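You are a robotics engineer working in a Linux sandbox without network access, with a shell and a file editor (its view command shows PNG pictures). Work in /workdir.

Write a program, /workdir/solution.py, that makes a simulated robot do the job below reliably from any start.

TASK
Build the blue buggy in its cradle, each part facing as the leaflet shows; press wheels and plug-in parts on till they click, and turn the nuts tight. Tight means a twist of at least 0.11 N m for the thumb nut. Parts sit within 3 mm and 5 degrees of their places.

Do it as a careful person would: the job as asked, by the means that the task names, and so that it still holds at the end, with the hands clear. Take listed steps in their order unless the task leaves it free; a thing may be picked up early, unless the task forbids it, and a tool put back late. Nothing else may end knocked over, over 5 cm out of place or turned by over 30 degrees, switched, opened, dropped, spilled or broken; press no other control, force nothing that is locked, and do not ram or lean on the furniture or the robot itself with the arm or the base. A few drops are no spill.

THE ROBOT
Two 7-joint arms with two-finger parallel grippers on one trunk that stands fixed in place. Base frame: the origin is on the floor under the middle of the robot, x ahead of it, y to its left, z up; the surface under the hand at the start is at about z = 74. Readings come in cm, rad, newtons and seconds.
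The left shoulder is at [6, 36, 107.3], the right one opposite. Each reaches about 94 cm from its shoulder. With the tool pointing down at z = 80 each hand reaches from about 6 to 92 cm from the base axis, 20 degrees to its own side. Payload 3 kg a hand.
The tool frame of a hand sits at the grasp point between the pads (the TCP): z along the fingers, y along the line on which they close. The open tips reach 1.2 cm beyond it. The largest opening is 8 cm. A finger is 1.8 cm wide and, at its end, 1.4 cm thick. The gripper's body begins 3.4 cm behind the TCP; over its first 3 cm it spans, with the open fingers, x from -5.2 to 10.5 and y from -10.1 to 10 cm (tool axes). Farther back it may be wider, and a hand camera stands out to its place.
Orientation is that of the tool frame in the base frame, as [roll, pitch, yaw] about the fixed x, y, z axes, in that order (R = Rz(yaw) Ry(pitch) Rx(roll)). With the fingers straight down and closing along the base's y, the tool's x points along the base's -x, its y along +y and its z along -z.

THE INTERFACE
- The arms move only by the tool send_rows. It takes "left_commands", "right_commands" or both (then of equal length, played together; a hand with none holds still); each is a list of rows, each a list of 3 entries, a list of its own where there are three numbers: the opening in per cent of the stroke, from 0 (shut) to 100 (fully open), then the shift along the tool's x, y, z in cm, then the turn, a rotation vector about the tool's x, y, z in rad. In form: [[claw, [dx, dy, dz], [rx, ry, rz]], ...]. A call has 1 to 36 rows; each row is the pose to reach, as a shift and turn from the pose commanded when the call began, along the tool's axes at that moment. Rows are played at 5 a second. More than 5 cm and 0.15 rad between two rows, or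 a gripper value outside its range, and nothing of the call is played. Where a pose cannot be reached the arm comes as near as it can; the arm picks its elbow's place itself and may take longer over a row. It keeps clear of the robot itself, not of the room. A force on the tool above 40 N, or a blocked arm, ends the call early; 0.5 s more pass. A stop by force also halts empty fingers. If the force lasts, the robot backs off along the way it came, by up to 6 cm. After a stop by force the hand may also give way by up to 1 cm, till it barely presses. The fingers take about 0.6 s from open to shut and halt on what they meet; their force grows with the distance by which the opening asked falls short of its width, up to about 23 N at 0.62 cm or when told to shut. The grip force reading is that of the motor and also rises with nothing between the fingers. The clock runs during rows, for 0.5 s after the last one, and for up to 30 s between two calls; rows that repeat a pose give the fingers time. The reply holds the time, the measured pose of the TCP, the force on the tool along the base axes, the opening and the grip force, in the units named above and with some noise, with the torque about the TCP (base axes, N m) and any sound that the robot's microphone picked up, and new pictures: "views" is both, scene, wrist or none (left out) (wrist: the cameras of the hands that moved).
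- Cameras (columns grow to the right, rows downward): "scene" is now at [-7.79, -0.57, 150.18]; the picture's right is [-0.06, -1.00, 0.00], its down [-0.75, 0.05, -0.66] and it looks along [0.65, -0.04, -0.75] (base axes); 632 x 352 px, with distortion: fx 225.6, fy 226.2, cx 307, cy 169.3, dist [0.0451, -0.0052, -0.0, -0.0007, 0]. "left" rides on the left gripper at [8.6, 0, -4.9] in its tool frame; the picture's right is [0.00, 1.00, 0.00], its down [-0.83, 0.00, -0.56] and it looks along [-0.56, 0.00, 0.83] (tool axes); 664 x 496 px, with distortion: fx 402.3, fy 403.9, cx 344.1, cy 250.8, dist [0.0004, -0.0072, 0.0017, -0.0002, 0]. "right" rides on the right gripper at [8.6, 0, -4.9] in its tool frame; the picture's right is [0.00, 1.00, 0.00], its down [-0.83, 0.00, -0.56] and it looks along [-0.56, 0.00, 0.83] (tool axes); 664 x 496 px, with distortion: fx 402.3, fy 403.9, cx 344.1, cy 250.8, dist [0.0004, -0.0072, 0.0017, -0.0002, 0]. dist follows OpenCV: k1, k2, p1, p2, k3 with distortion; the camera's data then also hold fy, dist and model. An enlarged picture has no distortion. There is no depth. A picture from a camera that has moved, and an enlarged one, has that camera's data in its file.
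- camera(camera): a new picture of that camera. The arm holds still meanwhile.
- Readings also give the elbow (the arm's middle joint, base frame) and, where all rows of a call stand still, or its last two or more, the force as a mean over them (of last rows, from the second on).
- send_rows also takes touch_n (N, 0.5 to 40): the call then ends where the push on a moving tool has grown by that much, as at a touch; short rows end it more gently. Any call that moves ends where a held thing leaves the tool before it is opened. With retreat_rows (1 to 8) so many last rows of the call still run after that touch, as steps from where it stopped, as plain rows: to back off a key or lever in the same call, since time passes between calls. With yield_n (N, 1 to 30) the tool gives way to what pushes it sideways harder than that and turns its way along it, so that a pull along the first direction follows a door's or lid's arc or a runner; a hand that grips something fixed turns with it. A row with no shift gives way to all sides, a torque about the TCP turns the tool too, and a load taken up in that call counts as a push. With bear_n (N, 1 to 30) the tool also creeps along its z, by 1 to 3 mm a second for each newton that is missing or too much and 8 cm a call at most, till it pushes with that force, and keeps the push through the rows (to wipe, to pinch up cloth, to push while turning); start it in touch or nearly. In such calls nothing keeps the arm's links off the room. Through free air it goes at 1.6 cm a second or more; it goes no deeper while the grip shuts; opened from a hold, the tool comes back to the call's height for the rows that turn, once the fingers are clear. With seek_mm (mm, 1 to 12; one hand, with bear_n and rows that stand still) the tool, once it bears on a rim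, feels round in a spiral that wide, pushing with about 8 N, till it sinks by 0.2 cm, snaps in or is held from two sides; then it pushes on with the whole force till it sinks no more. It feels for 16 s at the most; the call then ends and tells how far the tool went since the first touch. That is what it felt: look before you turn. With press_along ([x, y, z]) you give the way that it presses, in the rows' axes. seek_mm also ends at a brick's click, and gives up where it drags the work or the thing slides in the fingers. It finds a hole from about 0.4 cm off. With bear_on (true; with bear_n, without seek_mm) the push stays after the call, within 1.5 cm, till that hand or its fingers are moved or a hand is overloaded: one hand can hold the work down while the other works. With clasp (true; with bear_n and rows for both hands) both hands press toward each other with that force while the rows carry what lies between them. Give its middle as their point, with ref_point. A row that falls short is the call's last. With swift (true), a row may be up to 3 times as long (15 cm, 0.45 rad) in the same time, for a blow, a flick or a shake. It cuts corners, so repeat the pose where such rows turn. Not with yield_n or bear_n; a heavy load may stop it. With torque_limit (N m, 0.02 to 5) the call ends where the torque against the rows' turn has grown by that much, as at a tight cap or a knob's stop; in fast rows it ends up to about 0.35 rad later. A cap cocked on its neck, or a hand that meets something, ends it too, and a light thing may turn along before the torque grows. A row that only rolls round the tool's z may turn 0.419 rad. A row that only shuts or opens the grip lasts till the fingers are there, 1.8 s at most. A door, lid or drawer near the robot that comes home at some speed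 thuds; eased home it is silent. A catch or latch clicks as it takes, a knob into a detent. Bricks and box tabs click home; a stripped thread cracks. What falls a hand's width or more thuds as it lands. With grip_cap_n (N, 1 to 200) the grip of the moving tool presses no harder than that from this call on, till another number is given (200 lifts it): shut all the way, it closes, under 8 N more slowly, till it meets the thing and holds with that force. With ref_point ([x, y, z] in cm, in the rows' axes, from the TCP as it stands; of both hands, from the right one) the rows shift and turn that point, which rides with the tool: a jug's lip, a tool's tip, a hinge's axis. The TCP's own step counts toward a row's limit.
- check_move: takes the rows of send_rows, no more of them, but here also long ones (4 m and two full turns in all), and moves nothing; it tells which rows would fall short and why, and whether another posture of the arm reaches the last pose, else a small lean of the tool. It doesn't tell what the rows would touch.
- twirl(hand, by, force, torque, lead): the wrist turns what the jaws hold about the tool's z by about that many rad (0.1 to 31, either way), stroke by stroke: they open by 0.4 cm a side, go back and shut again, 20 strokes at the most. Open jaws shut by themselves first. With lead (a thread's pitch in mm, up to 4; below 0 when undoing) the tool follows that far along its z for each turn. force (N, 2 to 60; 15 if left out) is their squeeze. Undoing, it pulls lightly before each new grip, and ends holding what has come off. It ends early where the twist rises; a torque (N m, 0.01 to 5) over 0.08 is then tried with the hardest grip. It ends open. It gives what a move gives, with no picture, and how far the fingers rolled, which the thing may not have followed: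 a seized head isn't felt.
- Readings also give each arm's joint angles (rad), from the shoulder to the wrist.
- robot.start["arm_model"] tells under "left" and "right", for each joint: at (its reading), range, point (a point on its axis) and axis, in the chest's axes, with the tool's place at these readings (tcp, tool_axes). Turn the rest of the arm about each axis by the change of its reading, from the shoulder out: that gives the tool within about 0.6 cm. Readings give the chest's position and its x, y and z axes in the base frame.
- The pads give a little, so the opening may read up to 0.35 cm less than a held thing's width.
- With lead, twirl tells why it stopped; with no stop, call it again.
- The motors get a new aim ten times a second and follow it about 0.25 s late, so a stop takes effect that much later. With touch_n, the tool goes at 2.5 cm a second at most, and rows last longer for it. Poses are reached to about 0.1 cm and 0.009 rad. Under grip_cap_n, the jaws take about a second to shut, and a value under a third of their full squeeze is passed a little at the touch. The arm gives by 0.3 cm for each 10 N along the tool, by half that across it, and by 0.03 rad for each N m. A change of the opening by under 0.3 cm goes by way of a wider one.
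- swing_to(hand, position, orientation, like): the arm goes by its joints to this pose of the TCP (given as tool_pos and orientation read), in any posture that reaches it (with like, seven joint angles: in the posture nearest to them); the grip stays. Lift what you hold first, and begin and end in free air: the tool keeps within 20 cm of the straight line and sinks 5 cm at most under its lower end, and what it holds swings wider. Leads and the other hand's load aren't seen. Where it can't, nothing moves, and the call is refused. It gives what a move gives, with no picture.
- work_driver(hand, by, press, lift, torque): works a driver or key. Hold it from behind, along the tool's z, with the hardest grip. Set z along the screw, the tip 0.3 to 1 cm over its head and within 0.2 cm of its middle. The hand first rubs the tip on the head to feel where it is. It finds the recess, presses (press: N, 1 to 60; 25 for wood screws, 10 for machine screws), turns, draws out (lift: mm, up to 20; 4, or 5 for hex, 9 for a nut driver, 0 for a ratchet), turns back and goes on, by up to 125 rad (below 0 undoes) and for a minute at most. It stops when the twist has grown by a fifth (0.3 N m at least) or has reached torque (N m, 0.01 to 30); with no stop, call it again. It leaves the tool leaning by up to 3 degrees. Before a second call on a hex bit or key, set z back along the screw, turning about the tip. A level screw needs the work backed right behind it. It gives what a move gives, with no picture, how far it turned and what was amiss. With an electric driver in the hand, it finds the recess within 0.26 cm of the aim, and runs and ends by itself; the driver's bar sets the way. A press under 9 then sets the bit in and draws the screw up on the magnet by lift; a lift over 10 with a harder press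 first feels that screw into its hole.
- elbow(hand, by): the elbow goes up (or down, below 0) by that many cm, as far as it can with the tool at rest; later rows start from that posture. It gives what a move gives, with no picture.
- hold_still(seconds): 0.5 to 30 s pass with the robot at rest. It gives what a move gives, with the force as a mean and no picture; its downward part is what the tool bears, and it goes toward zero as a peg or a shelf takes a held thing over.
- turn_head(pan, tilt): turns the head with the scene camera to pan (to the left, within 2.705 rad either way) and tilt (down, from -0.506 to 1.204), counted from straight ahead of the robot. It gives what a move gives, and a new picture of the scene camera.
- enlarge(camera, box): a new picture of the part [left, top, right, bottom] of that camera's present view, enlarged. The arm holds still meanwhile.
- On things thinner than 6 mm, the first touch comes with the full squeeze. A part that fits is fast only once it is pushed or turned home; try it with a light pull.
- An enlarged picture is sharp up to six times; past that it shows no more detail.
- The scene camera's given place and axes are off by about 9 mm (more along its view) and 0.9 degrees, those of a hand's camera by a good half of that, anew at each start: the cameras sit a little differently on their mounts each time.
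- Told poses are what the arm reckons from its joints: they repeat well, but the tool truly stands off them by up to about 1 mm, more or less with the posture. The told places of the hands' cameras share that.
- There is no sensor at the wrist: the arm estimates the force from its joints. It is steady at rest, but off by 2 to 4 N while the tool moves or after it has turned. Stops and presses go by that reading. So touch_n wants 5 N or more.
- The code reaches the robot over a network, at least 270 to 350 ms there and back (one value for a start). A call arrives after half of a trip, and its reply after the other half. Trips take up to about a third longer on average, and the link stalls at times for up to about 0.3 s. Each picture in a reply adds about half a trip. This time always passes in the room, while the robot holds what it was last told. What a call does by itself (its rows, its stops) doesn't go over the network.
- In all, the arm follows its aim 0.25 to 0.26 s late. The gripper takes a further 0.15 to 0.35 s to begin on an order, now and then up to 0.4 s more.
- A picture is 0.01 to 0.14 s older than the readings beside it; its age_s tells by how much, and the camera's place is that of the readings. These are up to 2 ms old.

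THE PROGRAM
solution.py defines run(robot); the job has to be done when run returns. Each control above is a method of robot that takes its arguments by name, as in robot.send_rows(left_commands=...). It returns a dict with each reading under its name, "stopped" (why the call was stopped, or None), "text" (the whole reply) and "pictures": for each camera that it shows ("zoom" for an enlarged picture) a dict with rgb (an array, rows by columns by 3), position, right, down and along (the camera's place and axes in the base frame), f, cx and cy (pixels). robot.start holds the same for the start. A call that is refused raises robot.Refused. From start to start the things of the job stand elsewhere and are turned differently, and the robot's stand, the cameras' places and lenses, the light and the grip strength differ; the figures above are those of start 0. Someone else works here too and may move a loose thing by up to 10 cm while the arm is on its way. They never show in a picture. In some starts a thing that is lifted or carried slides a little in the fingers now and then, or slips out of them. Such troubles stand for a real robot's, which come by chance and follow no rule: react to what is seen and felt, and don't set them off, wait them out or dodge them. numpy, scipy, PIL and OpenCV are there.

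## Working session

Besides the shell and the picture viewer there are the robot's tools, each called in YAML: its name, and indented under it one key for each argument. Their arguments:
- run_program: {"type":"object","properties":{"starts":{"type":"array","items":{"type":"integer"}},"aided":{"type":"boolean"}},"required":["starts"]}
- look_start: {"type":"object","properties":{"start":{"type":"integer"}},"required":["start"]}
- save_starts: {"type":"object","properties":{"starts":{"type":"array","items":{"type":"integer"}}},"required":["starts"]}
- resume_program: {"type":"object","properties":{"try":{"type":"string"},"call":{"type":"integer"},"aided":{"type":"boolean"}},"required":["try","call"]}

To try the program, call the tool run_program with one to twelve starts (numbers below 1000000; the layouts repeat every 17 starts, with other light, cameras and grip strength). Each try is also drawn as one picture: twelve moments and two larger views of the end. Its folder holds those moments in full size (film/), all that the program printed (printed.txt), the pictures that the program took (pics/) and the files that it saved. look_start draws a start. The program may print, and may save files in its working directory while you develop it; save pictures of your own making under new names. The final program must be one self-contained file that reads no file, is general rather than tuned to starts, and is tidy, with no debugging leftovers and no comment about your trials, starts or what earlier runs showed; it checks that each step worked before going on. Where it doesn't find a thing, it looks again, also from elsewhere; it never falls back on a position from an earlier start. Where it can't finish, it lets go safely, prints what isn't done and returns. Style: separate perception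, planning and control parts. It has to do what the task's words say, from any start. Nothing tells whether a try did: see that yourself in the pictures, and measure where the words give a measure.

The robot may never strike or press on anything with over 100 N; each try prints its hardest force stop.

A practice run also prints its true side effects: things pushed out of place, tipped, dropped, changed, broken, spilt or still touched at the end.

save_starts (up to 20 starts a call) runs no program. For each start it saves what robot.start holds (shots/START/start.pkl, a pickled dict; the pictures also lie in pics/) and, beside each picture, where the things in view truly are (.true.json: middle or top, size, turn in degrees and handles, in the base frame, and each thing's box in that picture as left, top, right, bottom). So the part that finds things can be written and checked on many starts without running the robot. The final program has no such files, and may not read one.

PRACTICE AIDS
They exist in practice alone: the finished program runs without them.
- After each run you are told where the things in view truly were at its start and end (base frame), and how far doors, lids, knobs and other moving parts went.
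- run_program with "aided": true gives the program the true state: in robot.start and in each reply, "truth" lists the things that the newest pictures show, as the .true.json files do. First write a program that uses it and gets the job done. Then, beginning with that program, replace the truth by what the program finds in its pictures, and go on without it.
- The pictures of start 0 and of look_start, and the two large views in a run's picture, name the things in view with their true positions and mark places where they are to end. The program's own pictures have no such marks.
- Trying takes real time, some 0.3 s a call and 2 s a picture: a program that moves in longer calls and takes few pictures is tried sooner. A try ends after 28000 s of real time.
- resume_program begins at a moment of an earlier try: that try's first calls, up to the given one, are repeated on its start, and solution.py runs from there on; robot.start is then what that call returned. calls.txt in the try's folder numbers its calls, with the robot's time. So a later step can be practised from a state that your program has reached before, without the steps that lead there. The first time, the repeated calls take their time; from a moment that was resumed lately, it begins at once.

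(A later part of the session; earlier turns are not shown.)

```bash
cd /workdir; wc -l src/*.py; cat dev/opts.py; cat dev/build.sh
```

```text
dev/build.sh [final] builds solution.py (dev adds dev/trailer.py: log.txt + rec.pkl per run; touch /workdir/STOP aborts runs). dev/t22.py THRESH layouts = planner-only test.
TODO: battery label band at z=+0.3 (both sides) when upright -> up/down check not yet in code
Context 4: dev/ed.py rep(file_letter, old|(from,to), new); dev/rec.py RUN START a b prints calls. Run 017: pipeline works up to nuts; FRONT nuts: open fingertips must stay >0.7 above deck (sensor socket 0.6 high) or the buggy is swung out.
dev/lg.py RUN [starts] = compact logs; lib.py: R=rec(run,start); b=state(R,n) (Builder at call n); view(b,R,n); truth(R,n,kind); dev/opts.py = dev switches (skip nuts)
Context 5: makeshift_grips/eased/hindrances added; dev/t40 (why no plan), t41 (survey crops), t42 (plan one part): args layout,kind,x,y
   260 src/a_geometry.py
   184 src/b_kit.py
   465 src/c_perception.py
   204 src/cc_world.py
    77 src/d_kinematics.py
   413 src/e_planning.py
   527 src/f_control.py
  2130 total
def _measure(s, r, m, hand, seat, nut):
    if not r: return
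    out = []
    for gap in 2.7, 0:
        hand.set_fingers(gap, grip_cap_n=200); tq = lambda: -hand.readings[hand.name + '_wrist_torque'][2]
        hand.call('hold_still', seconds=0.5); row = [tq()]
        for a in 0.03, 0.03, 0.05:
            hand.send([(gap, 0 * Z, a * Z)] * 4); row.append(tq())
        out.append(np.round(row, 3).tolist())
    _say('TWIST', out); hand.set_fingers(2.7)
if _START % 3 == 0: _wrap(Builder, 'screw_down', None, _measure)
cd /workdir; export LC_ALL=C
if [ "$1" = final ]; then cat src/*.py > solution.py; else cat src/*.py dev/trailer.py > solution.py; fi
python -m py_compile solution.py && wc -l solution.py; rm -rf __pycache__ STOP
```

```bash
cd /workdir; sed -n 1,420p src/f_control.py
```

```text
# ======================================================================================
# Control
# ======================================================================================

class Trouble(Exception):
    """A step did not work, and may be tried again."""


class Refusal(Trouble):
    """The robot would not carry out a call."""


class Slip(Trouble):
    """A part has left the fingers."""


class Stuck(Exception):
    """The job cannot go on."""


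class Hand:
    """One arm's controls and readings in terms of poses, and what its fingers hold."""

    def __init__(self, robot, name, readings, linkage):
        self.robot, self.name, self.readings, self.linkage = robot, name, readings, linkage
        self.opening, self.mount_error = 8.0, np.eye(4)
        self.kind = self.grip = None

    def call(self, control, **arguments):
        try:
            reply = getattr(self.robot, control)(**arguments)
        except self.robot.Refused as refusal:
            raise Refusal(f'{control} was refused: {refusal}') from None
        self.readings.update(reply)
        return reply

    @property
    def tool(self):
        axes = Rotation.from_euler('xyz', self.readings[self.name + '_orientation'])
        return pose(axes.as_matrix(), self.readings[self.name + '_tool_pos'])

    @property
    def joints(self):
        return np.array(self.readings[self.name + '_joint angles'])

    @property
    def gap(self):
        return self.readings[self.name + '_finger_gap']

    @property
    def force(self):
        return np.array(self.readings[self.name + '_force'])

    @property
    def load(self):
        return Part(self.kind.shape, self.tool @ inverse(self.grip.pose), self.kind)

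    def holds(self, grip):
        return -0.45 < self.gap - grip.width < 0.25

    def bodies(self):
        return [Body(fingers(round(self.gap, 1)), self.tool), Body(PALM, self.tool)] + ([self.load] if self.kind else [])

    def points(self):
        """Rows of a point on the hand or its load, and the room that it needs."""
        points = hand_points(round(self.gap, 1), round(self.gap, 1))
        return np.r_[points, np.insert(apply(inverse(self.grip.pose), self.kind.shape.skin), 3, 0.1, 1)] if self.kind else points

    def send(self, rows, **options):
        """Plays rows of opening (cm), shift and turn."""
        rows = [[float(100 * gap / 8), np.array(move, float).tolist(), np.array(spin, float).tolist()] for gap, move, spin in rows]
        return self.call('send_rows', **{self.name + '_commands': rows}, **options)

    def move(self, *legs, **options):
        """Goes in straight lines by legs of tool pose and cm per row."""
        rows, last = [], np.zeros(6)
        for target, pace in legs:
            step = step_between(np.eye(4), inverse(self.tool) @ target)
            count = int(max(np.linalg.norm((step - last)[:3]) / pace, np.linalg.norm((step - last)[3:]) / 0.12)) + 1
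            rows += [(self.opening, row[:3], row[3:]) for row in np.linspace(last, step, min(count, 36 // len(legs)) + 1)[1:]]
            last = step
        return self.send(rows, **options)

    def reach(self, *legs, within=0.3, **options):
        """Like move, through what should be free air."""
        stopped = self.move(*legs, **options)['stopped']
        distance, angle = apart(self.tool, legs[-1][0])
        if distance > within or angle > 0.05:
            raise Trouble(f'the {self.name} hand fell {distance:.1f} cm short ({stopped})')

    def seek(self, direction, force):
        """Presses along a direction, and feels round for the way in."""
        return self.send([(self.opening, 0 * Z, 0 * Z)] * 8, bear_n=force, seek_mm=4,
                         press_along=(direction @ self.tool[:3, :3]).tolist())

    def set_fingers(self, opening, **options):
        self.opening = min(8, opening)
        self.send([(self.opening, 0 * Z, 0 * Z)], **options)

    def close_on(self, kind, grip):
        self.set_fingers(0, grip_cap_n=200)
        if not self.holds(grip):
            raise Trouble(f'the fingers closed to {self.gap:.1f} cm on the {kind.name}')
        self.kind, self.grip = kind, grip

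    def check_load(self):
        if self.kind and not self.holds(self.grip):
            raise Slip(f'the {self.kind.name} slipped from the fingers')

    def release(self, opening):
        self.kind = self.grip = None
        self.set_fingers(opening)

    def swing(self, joints):
        tool = self.linkage.forward(joints[None])[0][0]
        reply = self.call('swing_to', hand=self.name, position=tool[:3, 3].tolist(), like=joints.tolist(),
                          orientation=Rotation.from_matrix(tool[:3, :3]).as_euler('xyz').tolist())
        self.check_load()
        if apart(self.tool, tool)[0] > 1.5:
            raise Trouble(f'the {self.name} arm did not get there ({reply["stopped"]})')

    def look(self, others=(), at=None, radius=None):
        """A view from the hand's camera, enlarged round a point if one is given."""
        if at is None:
            picture = self.call('camera', camera=self.name)['pictures'][self.name]
        else:
            whole = self.robot.start['pictures'][self.name]
            size, local = np.array(whole['rgb'].shape[1::-1]), apply(inverse(self.tool @ CAMERA_MOUNT), at)
            half = size * np.clip(whole['f'] * radius / local[2] / size[1], 0.12, 0.5)
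            centre = np.clip((whole['cx'], whole['cy']) + whole['f'] * local[:2] / local[2], half, size - half)
            box = [int(v) for v in (*(centre - half), *(centre + half))]
            picture = self.call('enlarge', camera=self.name, box=box)['pictures']['zoom']
        return View(picture, self.mount_error, [self.bodies()[0], *others])

    def roll_range(self):
        """How far the last joint lets the tool roll, back and ahead."""
        sense = np.sign(self.linkage.axes[6] @ self.linkage.tool[:3, 2])
        return np.sort(sense * (np.array([self.linkage.lowest[6] + 0.05, self.linkage.highest[6] - 0.05]) - self.joints[6]))


class Builder:
    """Carries out the steps of the leaflet, and checks each by sight, touch and sound."""

    # Where each hand's camera looks from: x and y (to its own side) of the aim, heading, elevation, distance.
    SURVEY = [(0, 30, 0, 62, 40), (0, 32, 60, 55, 36), (0, 4, 28, 45, 30), (-3, 4, 0, 70, 36),
              (0, 8, -80, 40, 30), (3, 0, -140, 62, 32), (2, 32, -120, 66, 40)]
    HOVER = 5.0
    NUT_PITCH, NUT_TWIST = 0.08, 0.17
    # The tool's height over the deck while it turns a nut: the fingertips then pass over the sockets.
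    NUT_HOLD = 1.95

    def __init__(self, robot):
        self.world = World(find_chassis(View(robot.start['pictures']['scene'])))
        self.planner = Planner(robot.start, self.world)
        readings = dict(robot.start)
        self.hands = {name: Hand(robot, name, readings, self.planner.linkages[name]) for name in HANDS}
        self.stance = Stance()

    # ---- getting about

    def other(self, hand):
        return next(other for other in self.hands.values() if other is not hand)

    def eased(self, hand, tool):
        return self.planner.eased(hand.name, tool, hand.joints).tool

    def rise(self, hand):
        """Lifts a hand straight up till it is over everything on the table."""
        top = self.planner.aloft(hand.tool, hand.points())
        height = top[2, 3] - hand.tool[2, 3]
        if height > 0.5:
            clear = self.eased(hand, above(hand.tool, min(height, 2.5)))
            hand.reach((clear, 0.9), (self.eased(hand, self.planner.aloft(clear, hand.points())), 3.5), within=1)
            hand.check_load()

    def travel(self, stance, tool=None):
        """Swings an arm into a stance's posture, with its hand at or over a tool pose."""
        hand = self.hands[stance.hand]
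        self.rise(hand)
        tool = self.planner.aloft(stance.tool if tool is None else tool, hand.points())
        goal = self.planner.eased(hand.name, tool, stance.joints)
        route = goal and self.planner.route(hand.name, hand.joints, goal.joints, hand.points(), self.other(hand).bodies())
        if not route:
            raise Trouble(f'the {hand.name} arm has no free way')
        while route:
            try:
                hand.swing(route[0])
                route.pop(0)
            except Refusal:
                if np.abs(route[0] - hand.joints).max() < 0.3:
                    raise
                route.insert(0, (hand.joints + route[0]) / 2)
        return hand

    def rest(self, hand):
        stance = self.planner.rests[hand.name]
        if apart(hand.tool, stance.tool)[0] > 2:
            self.travel(stance)

    def go(self, stance, tool=None):
        """Like travel, with the other arm put out of the way first."""
        if not stance:
            raise Trouble('no posture reaches there')
        self.rest(self.other(self.hands[stance.hand]))
        self.stance = stance
        return self.travel(stance, tool)

    # ---- looking

    def look_from(self, stances, at=None, radius=None):
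        """Views from those of the stances that can be reached."""
        views = []
        for stance in stances:
            try:
                hand = self.go(stance)
                if hand.opening < 8:
                    hand.set_fingers(8)
                views.append(hand.look((), at, radius))
            except Trouble:
                continue
        return views

    def sweep(self, name, veer=0):
        """Views of one hand's half of the table."""
        side = HANDS[name]
        return self.look_from(
            self.planner.viewpoint(name, apply(self.world.board, (x, y * side, 0)), (heading + veer) * side * DEG, elevation * DEG, distance, 0.5)
            for x, y, heading, elevation, distance in self.SURVEY)

    def circle(self, point, count, elevation, distance, radius=None):
        """Views of a point from several sides, by the hand that has it easiest."""
        first = min((self.planner.viewpoint(name, point, 0, elevation, distance, 3) for name in HANDS),
                    key=lambda stance: stance.cost + 0.4 * (stance.hand != self.stance.hand))
        if not first:
            return []
        along = (first.tool @ CAMERA_MOUNT)[:3, 2]
        headings = np.arctan2(along[1], along[0]) - HANDS[first.hand] * np.radians([90, -80][:count - 1])
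        others = [self.planner.viewpoint(first.hand, point, heading, elevation, distance, 0.6) for heading in headings]
        return self.look_from([first, *others], point if radius else None, radius)

    def survey(self):
        """Finds the chassis, the cameras' true mounts, the board, the leaflet and the parts."""
        world = self.world
        for veer in 0, 25:
            views = {name: self.sweep(name, veer) for name in HANDS}
            everything = sum(views.values(), [])
            for view in everything:
                view.expect(world.fixtures()[:2])
            chassis, errors, counts = calibrate(search_level(CHASSIS, world.chassis, everything, (7, 7, 0.15)), views)
            world.board = world.buggy[0].pose = chassis
            if min(counts) >= 3:
                break
        else:
            raise Stuck('the chassis was not found')
        for hand in self.hands.values():
            hand.mount_error = errors[hand.name]
            for view in views[hand.name]:
                view.pose, view.tints = view.told @ hand.mount_error, None
        world.find_board(everything)
        world.find_leaflet(everything)
        world.take_stock(everything)

    def review(self, views):
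        if views:
            self.world.forget_absent(views)
            self.world.take_stock(views)

    def locate(self, kind, places):
        """Makes sure of the loose parts of a kind, after a look round places where things may have moved.

        While parts are missing, it looks over the whole table again, each time from elsewhere.
        """
        for k, place in enumerate(places):
            if all(np.linalg.norm((place - other)[:2]) > 10 for other in places[:k]):
                self.review(self.circle(np.r_[place[:2], TABLE_HEIGHT + 3], 3, 58 * DEG, 31))
        for veer, name in itertools.product((30, -30, 0), HANDS):
            for part in self.world.parts(kind):
                if not (part.examined or part.upright and part.quality > 0.7):
                    self.world.examine(part, self.circle(part.middle, 2, 50 * DEG, 23, part.shape.radius + 3))
            if self.world.parts(kind) and not (places and self.world.missing(kind)):
                return
            self.review(self.sweep(name, veer))
        if not self.world.parts(kind):
            raise Stuck(f'no {kind.name} is in sight')

    def check_grip(self, hand, others=()):
        """Sees how the load sits in the fingers, and gives the view."""
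        view = hand.look(others)
        hand.check_load()
        held = self.world.find_held(hand.load, hand.tool, view)
        if held.quality < World.POOR:
            raise Trouble(f'the {hand.kind.name} does not sit in the fingers as it should')
        hand.grip = replace(hand.grip, pose=inverse(held.pose) @ hand.tool)
        return view

    # ---- handling

    def take(self, part, stance):
        hover = self.planner.eased(stance.hand, above(stance.tool, self.HOVER), stance.joints).tool
        hand = self.go(stance, hover)
        hand.opening = stance.opening
        hand.reach((hover, 3), within=0.5)
        grip = inverse(part.pose) @ stance.tool
        if not self.world.confirm(part, hand.look()):
            raise Trouble(f'the {part.kind.name} does not lie as it did')
        tool = part.pose @ grip
        if room(tool, hand_points(stance.grip.width + 0.1, stance.opening), self.world.bodies(part)) < -0.5:
            raise Trouble(f'the fingers have no room at the {part.kind.name}')
        hand.reach((self.eased(hand, above(tool, 3)), 1), (tool, 0.5), touch_n=8, within=0.2)
        hand.close_on(part.kind, stance.grip)
        self.world.loose.remove(part)
        self.rise(hand)

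    def hand_over(self, give, receive):
        giver = self.travel(give)
        giver.reach((give.tool, 2))
        grip = inverse(giver.load.pose) @ receive.tool
        self.check_grip(giver)
        taker = self.other(giver)
        taker.set_fingers(receive.opening)
        tool = giver.load.pose @ grip
        if room(tool, hand_points(receive.grip.width, receive.opening), giver.bodies()[:2]) < 0:
            raise Trouble(f'the {giver.kind.name} has slid out of the other hand\'s reach')
        self.travel(receive, tool @ shift(-8 * Z))
        taker.reach((tool @ shift(-4 * Z), 1), (tool, 0.5), touch_n=8, within=0.2)
        taker.close_on(giver.kind, receive.grip)
        giver.release(give.opening)
        giver.reach((giver.tool @ shift(-8 * Z), 1.5), within=1)
        taker.check_load()

    def set_down(self, stance):
        """Puts a hand's load on the board, with allowance for how it has slid in the fingers."""
        hand, tool = self.go(stance), stance.tool
        hand.reach((shift(2.5 * Z) @ tool, 2.5))
        hand.check_load()
        held = self.world.find_held(hand.load, hand.tool, hand.look())
        adjusted = nearest_twin(hand.kind, tool @ inverse(stance.grip.pose), held.pose) @ inverse(held.pose) @ hand.tool
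        if held.quality > World.FAIR and room(adjusted, hand_points(stance.grip.width, stance.opening), self.world.bodies()) > 0:
            tool = adjusted
        hand.move((shift(0.8 * Z) @ tool, 0.5), (shift(-0.05 * Z) @ tool, 0.2), touch_n=9)
        self.world.loose.append(hand.load)
        hand.release(stance.opening)
        self.rise(hand)

    def aim(self, hand, seat):
        """The tool pose that seats the load, from one view of both the load and the buggy."""
        if self.world.follow_buggy([self.check_grip(hand)], [hand.load]) < World.POOR:
            raise Trouble('the buggy is not where it was')
        return nearest_twin(hand.kind, self.world.chassis @ seat, hand.load.pose) @ hand.grip.pose

    def line_up(self, hand, seat):
        """Brings the load to just before its seat, and gives the tool pose that seats it."""
        before = shift(self.world.outward(hand.kind, seat) * (hand.kind.travel + 0.6))
        for _ in range(4):
            goal = self.aim(hand, seat)
            if room(shift(hand.kind.thread * Z) @ goal, hand_points(hand.grip.width, hand.grip.width), self.world.bodies()) < -0.5:
                raise Trouble(f'the {hand.kind.name} has slid too far in the fingers')
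            distance, angle = apart(hand.tool, before @ goal)
            if distance < 0.3 and angle < 0.04:
                return goal
            hand.reach((shift(Z * min(distance, 2) / 2) @ before @ goal, 2), (before @ goal, 0.5))
        raise Trouble(f'the {hand.kind.name} does not stay still in the fingers')

    def push_home(self, hand, seat, goal, harder):
        """Slides the load onto its seat, and tells whether it went all the way, with a click if it should."""
        kind = hand.kind
        outward = self.world.outward(kind, seat)
        beyond, force = (0.45, 11) if kind.joint == 'clicks' else (0.15, 7)

        def home(reply):
            hand.check_load()
            if kind.joint == 'clicks':
                return 'snap' in reply['text']
            return (hand.tool[:3, 3] - goal[:3, 3]) @ outward < kind.thread + 0.17

        legs = (kind.travel + 0.45, 0.15), (kind.thread + 0.2, 0.12 + kind.travel / 15), (kind.thread - beyond - 0.1 * harder, 0.08)
        return (home(hand.move(*((shift(outward * height) @ goal, pace) for height, pace in legs), touch_n=force + 2 * harder))
                or home(hand.seek(-outward, force + 2 * harder)))

    def screw_down(self, hand, seat, nut):
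        """Runs a nut down its thread with a light grip, and turns it on till the wrist feels the twist."""
        opening, deck = 2.7, (self.world.chassis @ seat)[2, 3]
        left = 2 * np.pi * (min(nut.pose[2, 3] - deck + 0.15, nut.kind.thread) / self.NUT_PITCH + 1)
        heading = np.arctan2(-hand.tool[1, 0], -hand.tool[0, 0])
        hold = shift((*nut.pose[:2, 3], deck + self.NUT_HOLD)) @ turn(heading * Z) @ turn(np.pi * Y)
        hand.opening = opening
        hand.reach((shift(Z * max(0.1, hand.tool[2, 3] - hold[2, 3])) @ hold, 1), (hold, 0.5))

        def rolls(gap, start, end):
            return [(gap, 0 * Z, angle * Z) for angle in np.linspace(start, end, int(abs(end - start) / 0.4) + 2)]

        while left > 0.3:
            back, ahead = hand.roll_range()
            stroke = min(left, ahead - back)
            if hand.send(rolls(opening, 0, back) + rolls(0, back, back + stroke), grip_cap_n=9)['stopped']:
                hand.set_fingers(opening)
                return False
            left -= stroke
        hand.send(rolls(opening, 0, np.mean(hand.roll_range())), grip_cap_n=200)
        return any('torque asked' in (hand.call('twirl', hand=hand.name, by=10, lead=10 * self.NUT_PITCH,
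                                                torque=self.NUT_TWIST)['stopped'] or '') for _ in range(3))

    def inspect(self, hand, kind, seat):
        """Lifts the open hand off a seat. Gives the part that is seen there, and whether it sits true."""
        free = shift(self.world.outward(kind, seat) * [1.5, 1.5, 0]) @ hand.tool
        hand.reach((free, 0.5), (above(free, 2), 0.7), (above(free, self.HOVER), 2), within=1)
        views = [hand.look()]
        for second_look in False, True:
            if second_look:
                views = self.circle(part.middle, 2, 45 * DEG, 23, 8) or views
            part = self.world.find_seated(kind, seat, views)
            distance, angle = mismatch(kind, part.pose, self.world.chassis @ seat)
            if part.quality > 0.4 and distance < 0.24 and angle < 4 * DEG:
                return part, True
        return part, False

    def tighten(self, stance, seat):
        """Screws down the nut that a hand has set on its post."""
```

```bash
cd /workdir; sed -n 420,530p src/f_control.py; ls -la src dev/*.py | head -90; cat solution.py | head -80
```

```text
        """Screws down the nut that a hand has set on its post."""
        hand, part = self.hands[stance.hand], self.hands[stance.hand].load
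        hand.release(stance.opening)
        self.world.follow_buggy([hand.look()], [part])
        astray = ((self.world.chassis @ seat)[:3, 3] - part.pose[:3, 3]) * [1, 1, 0]
        if np.linalg.norm(astray) > 0.2:
            part.pose = shift(astray) @ part.pose
        for attempt in range(3):
            if attempt:
                self.go(stance, shift(2 * Z) @ stance.tool)
            tight = self.screw_down(hand, seat, part)
            part, seated = self.inspect(hand, part.kind, seat)
            offset = apply(inverse(self.world.chassis @ seat), part.middle)
            if tight and seated or part.quality < 0.4 or np.hypot(*offset[:2]) > 0.3:
                return part, tight and seated
        raise Stuck('a nut does not get tight')

    def fit(self, stance, seat):
        """Puts a hand's load on a seat. If it then does not sit there, it counts as loose again."""
        kind = self.hands[stance.hand].kind
        outward = self.world.outward(kind, seat)
        hand = self.go(stance, shift(outward * (kind.travel + 0.6) + 2 * Z) @ stance.tool)
        for attempt in range(4):
            goal = self.line_up(hand, seat)
            if self.push_home(hand, seat, goal, min(attempt, 2)):
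                break
            hand.reach((shift(outward * (kind.travel + 0.6)) @ goal, 0.5), within=1)
        else:
            raise Trouble(f'the {kind.name} does not go home')
        if kind.joint == 'screws':
            part, seated = self.tighten(stance, seat)
        else:
            hand.release(stance.opening)
            part, seated = self.inspect(hand, kind, seat)
        if not seated and kind.joint == 'clicks':
            print(f'The {kind.name} clicked, but was not seen to sit true.')
        elif not seated:
            self.world.loose.append(replace(part, quality=0))
            raise Trouble(f'the {kind.name} does not sit in its place')
        self.world.fill(kind, seat)

    def let_go(self):
        """Frees both hands without dropping anything, and lifts them clear."""
        for hand in sorted(self.hands.values(), key=lambda hand: bool(hand.kind)):
            if hand.kind and hand.gap > 0.3:
                self.set_down(self.planner.way_down(hand.name, hand.load, hand.grip))
            elif hand.kind or hand.opening < hand.gap - 0.2:
                hand.release(hand.gap + 0.8)
            self.rise(hand)

    # ---- the job

    def carry_out(self, move):
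        self.take(move.part, move.take)
        if move.give:
            self.hand_over(move.give, move.receive)
        if move.seat is None:
            self.set_down(move.leave)
            self.planner.tried.append(move.leave)
        else:
            self.fit(move.leave, move.seat)

    def install(self, kind):
        """Fills all seats of a kind. After trouble it frees the hands, looks round and plans anew."""
        world, places, reason = self.world, [], 'it takes too many moves'
        for _ in range(8 + 3 * len(kind.seats)):
            move = Move()
            try:
                self.let_go()
                self.locate(kind, places)
                places = []
                move = self.planner.next_move(world.parts(kind), world.open_seats(kind), self.stance.hand)
                if not move:
                    raise Trouble(f'no hand can get at the {kind.name}')
                self.carry_out(move)
            except Trouble as trouble:
                reason = trouble
                for part in [move.part] if move else world.parts(kind):
                    part.examined, part.quality = False, 0
                    places.append(part.middle)
                places += [hand.tool[:3, 3] for hand in self.hands.values() if hand.kind]
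                if not isinstance(trouble, Slip):
                    self.planner.tried.append(self.stance)
            if not world.open_seats(kind):
                return
        raise Stuck(reason)

    def build(self):
        self.survey()
        for kind in KINDS:
            self.planner.tried = []
            self.install(kind)

    def withdraw(self):
        self.let_go()
        for hand in sorted(self.hands.values(), key=lambda hand: hand.name != self.stance.hand):
            self.rest(hand)


def run(robot):
    builder = Builder(robot)
    for step in builder.build, builder.withdraw:
        try:
            step()
        except (Trouble, Stuck) as trouble:
            print(f'Stopped: {trouble}.')
    left = [f'{len(seats)} x {kind.name}' for kind in KINDS if (seats := builder.world.open_seats(kind))]
    print(f'Not fitted: {", ".join(left)}.' if left else 'The buggy is built.')
-rw-r--r-- 1 agent agent 2822 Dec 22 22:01 dev/base.py
-rw-r--r-- 1 agent agent  221 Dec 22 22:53 dev/data.py
-rw-r--r-- 1 agent agent  520 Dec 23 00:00 dev/ed.py
-rw-r--r-- 1 agent agent 4381 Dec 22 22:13 dev/exp9.py
-rw-r--r-- 1 agent agent  453 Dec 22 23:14 dev/flt.py
-rw-r--r-- 1 agent agent 1528 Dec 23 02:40 dev/lg.py
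-rw-r--r-- 1 agent agent 4216 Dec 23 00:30 dev/lib.py
-rw-r--r-- 1 agent agent 8297 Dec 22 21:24 dev/measure.py
-rw-r--r-- 1 agent agent  853 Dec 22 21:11 dev/mont.py
-rw-r--r-- 1 agent agent  522 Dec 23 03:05 dev/opts.py
-rw-r--r-- 1 agent agent 1194 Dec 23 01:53 dev/rec.py
-rw-r--r-- 1 agent agent  803 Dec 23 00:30 dev/replay.py
-rw-r--r-- 1 agent agent  943 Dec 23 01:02 dev/restore.py
-rw-r--r-- 1 agent agent 2070 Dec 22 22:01 dev/rig2.py
-rw-r--r-- 1 agent agent  462 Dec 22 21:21 dev/show.py
-rw-r--r-- 1 agent agent 2212 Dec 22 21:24 dev/t1.py
-rw-r--r-- 1 agent agent 1570 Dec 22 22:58 dev/t10.py
-rw-r--r-- 1 agent agent  898 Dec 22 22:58 dev/t11.py
-rw-r--r-- 1 agent agent  890 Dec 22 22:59 dev/t12.py
-rw-r--r-- 1 agent agent  449 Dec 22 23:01 dev/t13.py
-rw-r--r-- 1 agent agent 1091 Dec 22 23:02 dev/t14.py
-rw-r--r-- 1 agent agent  319 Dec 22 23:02 dev/t15.py
-rw-r--r-- 1 agent agent  707 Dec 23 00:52 dev/t16.py
-rw-r--r-- 1 agent agent 1026 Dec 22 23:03 dev/t17.py
-rw-r--r-- 1 agent agent 1123 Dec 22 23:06 dev/t18.py
-rw-r--r-- 1 agent agent  343 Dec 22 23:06 dev/t19.py
-rw-r--r-- 1 agent agent  609 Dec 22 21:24 dev/t2.py
-rw-r--r-- 1 agent agent  848 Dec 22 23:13 dev/t20.py
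-rw-r--r-- 1 agent agent  336 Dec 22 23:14 dev/t21.py
-rw-r--r-- 1 agent agent 1658 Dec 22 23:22 dev/t22.py
-rw-r--r-- 1 agent agent  758 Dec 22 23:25 dev/t23.py
-rw-r--r-- 1 agent agent  639 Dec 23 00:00 dev/t24.py
-rw-r--r-- 1 agent agent  471 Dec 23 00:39 dev/t25.py
-rw-r--r-- 1 agent agent  912 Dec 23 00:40 dev/t26.py
-rw-r--r-- 1 agent agent  747 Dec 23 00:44 dev/t27.py
-rw-r--r-- 1 agent agent  548 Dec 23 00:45 dev/t28.py
-rw-r--r-- 1 agent agent  704 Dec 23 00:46 dev/t29.py
-rw-r--r-- 1 agent agent 1018 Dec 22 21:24 dev/t3.py
-rw-r--r-- 1 agent agent  663 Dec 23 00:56 dev/t30.py
-rw-r--r-- 1 agent agent 1770 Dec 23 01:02 dev/t31.py
-rw-r--r-- 1 agent agent  653 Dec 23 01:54 dev/t32.py
-rw-r--r-- 1 agent agent  339 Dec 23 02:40 dev/t33.py
-rw-r--r-- 1 agent agent  741 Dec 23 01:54 dev/t34.py
-rw-r--r-- 1 agent agent  944 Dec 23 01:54 dev/t35.py
-rw-r--r-- 1 agent agent  692 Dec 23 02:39 dev/t36.py
-rw-r--r-- 1 agent agent  750 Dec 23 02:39 dev/t37.py
-rw-r--r-- 1 agent agent  561 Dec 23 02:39 dev/t38.py
-rw-r--r-- 1 agent agent  835 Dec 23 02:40 dev/t39.py
-rw-r--r-- 1 agent agent  519 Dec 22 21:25 dev/t4.py
-rw-r--r-- 1 agent agent 1581 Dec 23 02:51 dev/t40.py
-rw-r--r-- 1 agent agent  695 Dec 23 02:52 dev/t41.py
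-rw-r--r-- 1 agent agent  900 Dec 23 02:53 dev/t42.py
-rw-r--r-- 1 agent agent  848 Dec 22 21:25 dev/t5.py
-rw-r--r-- 1 agent agent 1562 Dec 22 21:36 dev/t6.py
-rw-r--r-- 1 agent agent  928 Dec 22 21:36 dev/t7.py
-rw-r--r-- 1 agent agent 2086 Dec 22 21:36 dev/t8.py
-rw-r--r-- 1 agent agent  957 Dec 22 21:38 dev/t9.py
-rw-r--r-- 1 agent agent 6445 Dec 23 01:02 dev/trailer.py

src:
total 132
drwxr-xr-x 2 agent agent  4096 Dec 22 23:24 .
drwxr-xr-x 8 agent agent  4096 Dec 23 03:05 ..
-rw-r--r-- 1 agent agent 10931 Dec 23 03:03 a_geometry.py
-rw-r--r-- 1 agent agent 10181 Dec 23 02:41 b_kit.py
-rw-r--r-- 1 agent agent 25511 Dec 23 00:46 c_perception.py
-rw-r--r-- 1 agent agent 10804 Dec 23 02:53 cc_world.py
-rw-r--r-- 1 agent agent  4485 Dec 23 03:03 d_kinematics.py
-rw-r--r-- 1 agent agent 23854 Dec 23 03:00 e_planning.py
-rw-r--r-- 1 agent agent 24660 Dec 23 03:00 f_control.py
import numpy as np
def run(robot):
    out=open('log.txt','w')
    def say(*a): print(*a,file=out,flush=True)
    def send(rows,**k): return robot.send_rows(left_commands=[[g*12.5,[0,0,z],[0,0,float(a)]] for g,z,a in rows],**k)
    def nut():
        r=robot.camera(camera='left'); t=min([t for t in r['truth'] if t['name']=='thumb nut'],key=lambda t:-t['centre'][2]); d=[t for t in r['truth'] if t['name']=='upper deck'][0]
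        return t['centre'][2],t['yaw']-d['yaw']
    def rolls(g,a,b,n=4): return [(g,0,x) for x in np.linspace(a,b,n+1)]
    def log(n,r): say(n,'%.1f'%r['clock'],r['left_tool_pos'],r['left_orientation'][2],'T',r['left_wrist_torque'][2],'g',r['left_finger_gap'],r['left_grasp_force'],(r['stopped'] or '')[:150],[l for l in r['text'].split('\n') if 'heard' in l])
    Q=np.pi/2; Y0=3*np.pi/4
    r=send([(2.7,0.35,0.12),(2.7,0.39,0.259)]); log('start',r)
    def back(r,g,**k): return send(rolls(2.7,0,r['left_orientation'][2]-Y0)+[(g,0,r['left_orientation'][2]-Y0)],**k)
    for i,lim in enumerate([0.08,0.1,0.12,0.14,0.16,0.18]*2):
        r=back(r,0,grip_cap_n=22); r=send(rolls(0,0,Q,4 if i<6 else 10)[1:],torque_limit=lim); log('free %s'%lim,r)
    say(nut())
    for i in range(3):
        r=back(r,2.7) if i==0 else r
        r=send((rolls(0,0,Q)+rolls(2.7,Q,0))*3,grip_cap_n=10); log('batch',r); say(nut())
    n=0
    for i in range(24):
        r=back(r,0,grip_cap_n=22); r=send(rolls(0,0,Q,10)[1:],torque_limit=0.18); log('tight',r); say(nut()); n+=bool(r['stopped'])
        if n>7: break
    for lim in 0.22,0.26,0.3,0.35,0.4:
        r=back(r,0,grip_cap_n=22); r=send(rolls(0,0,Q,10)[1:],torque_limit=lim); log('more %s'%lim,r); say(nut())
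    r=back(r,2.7)
```

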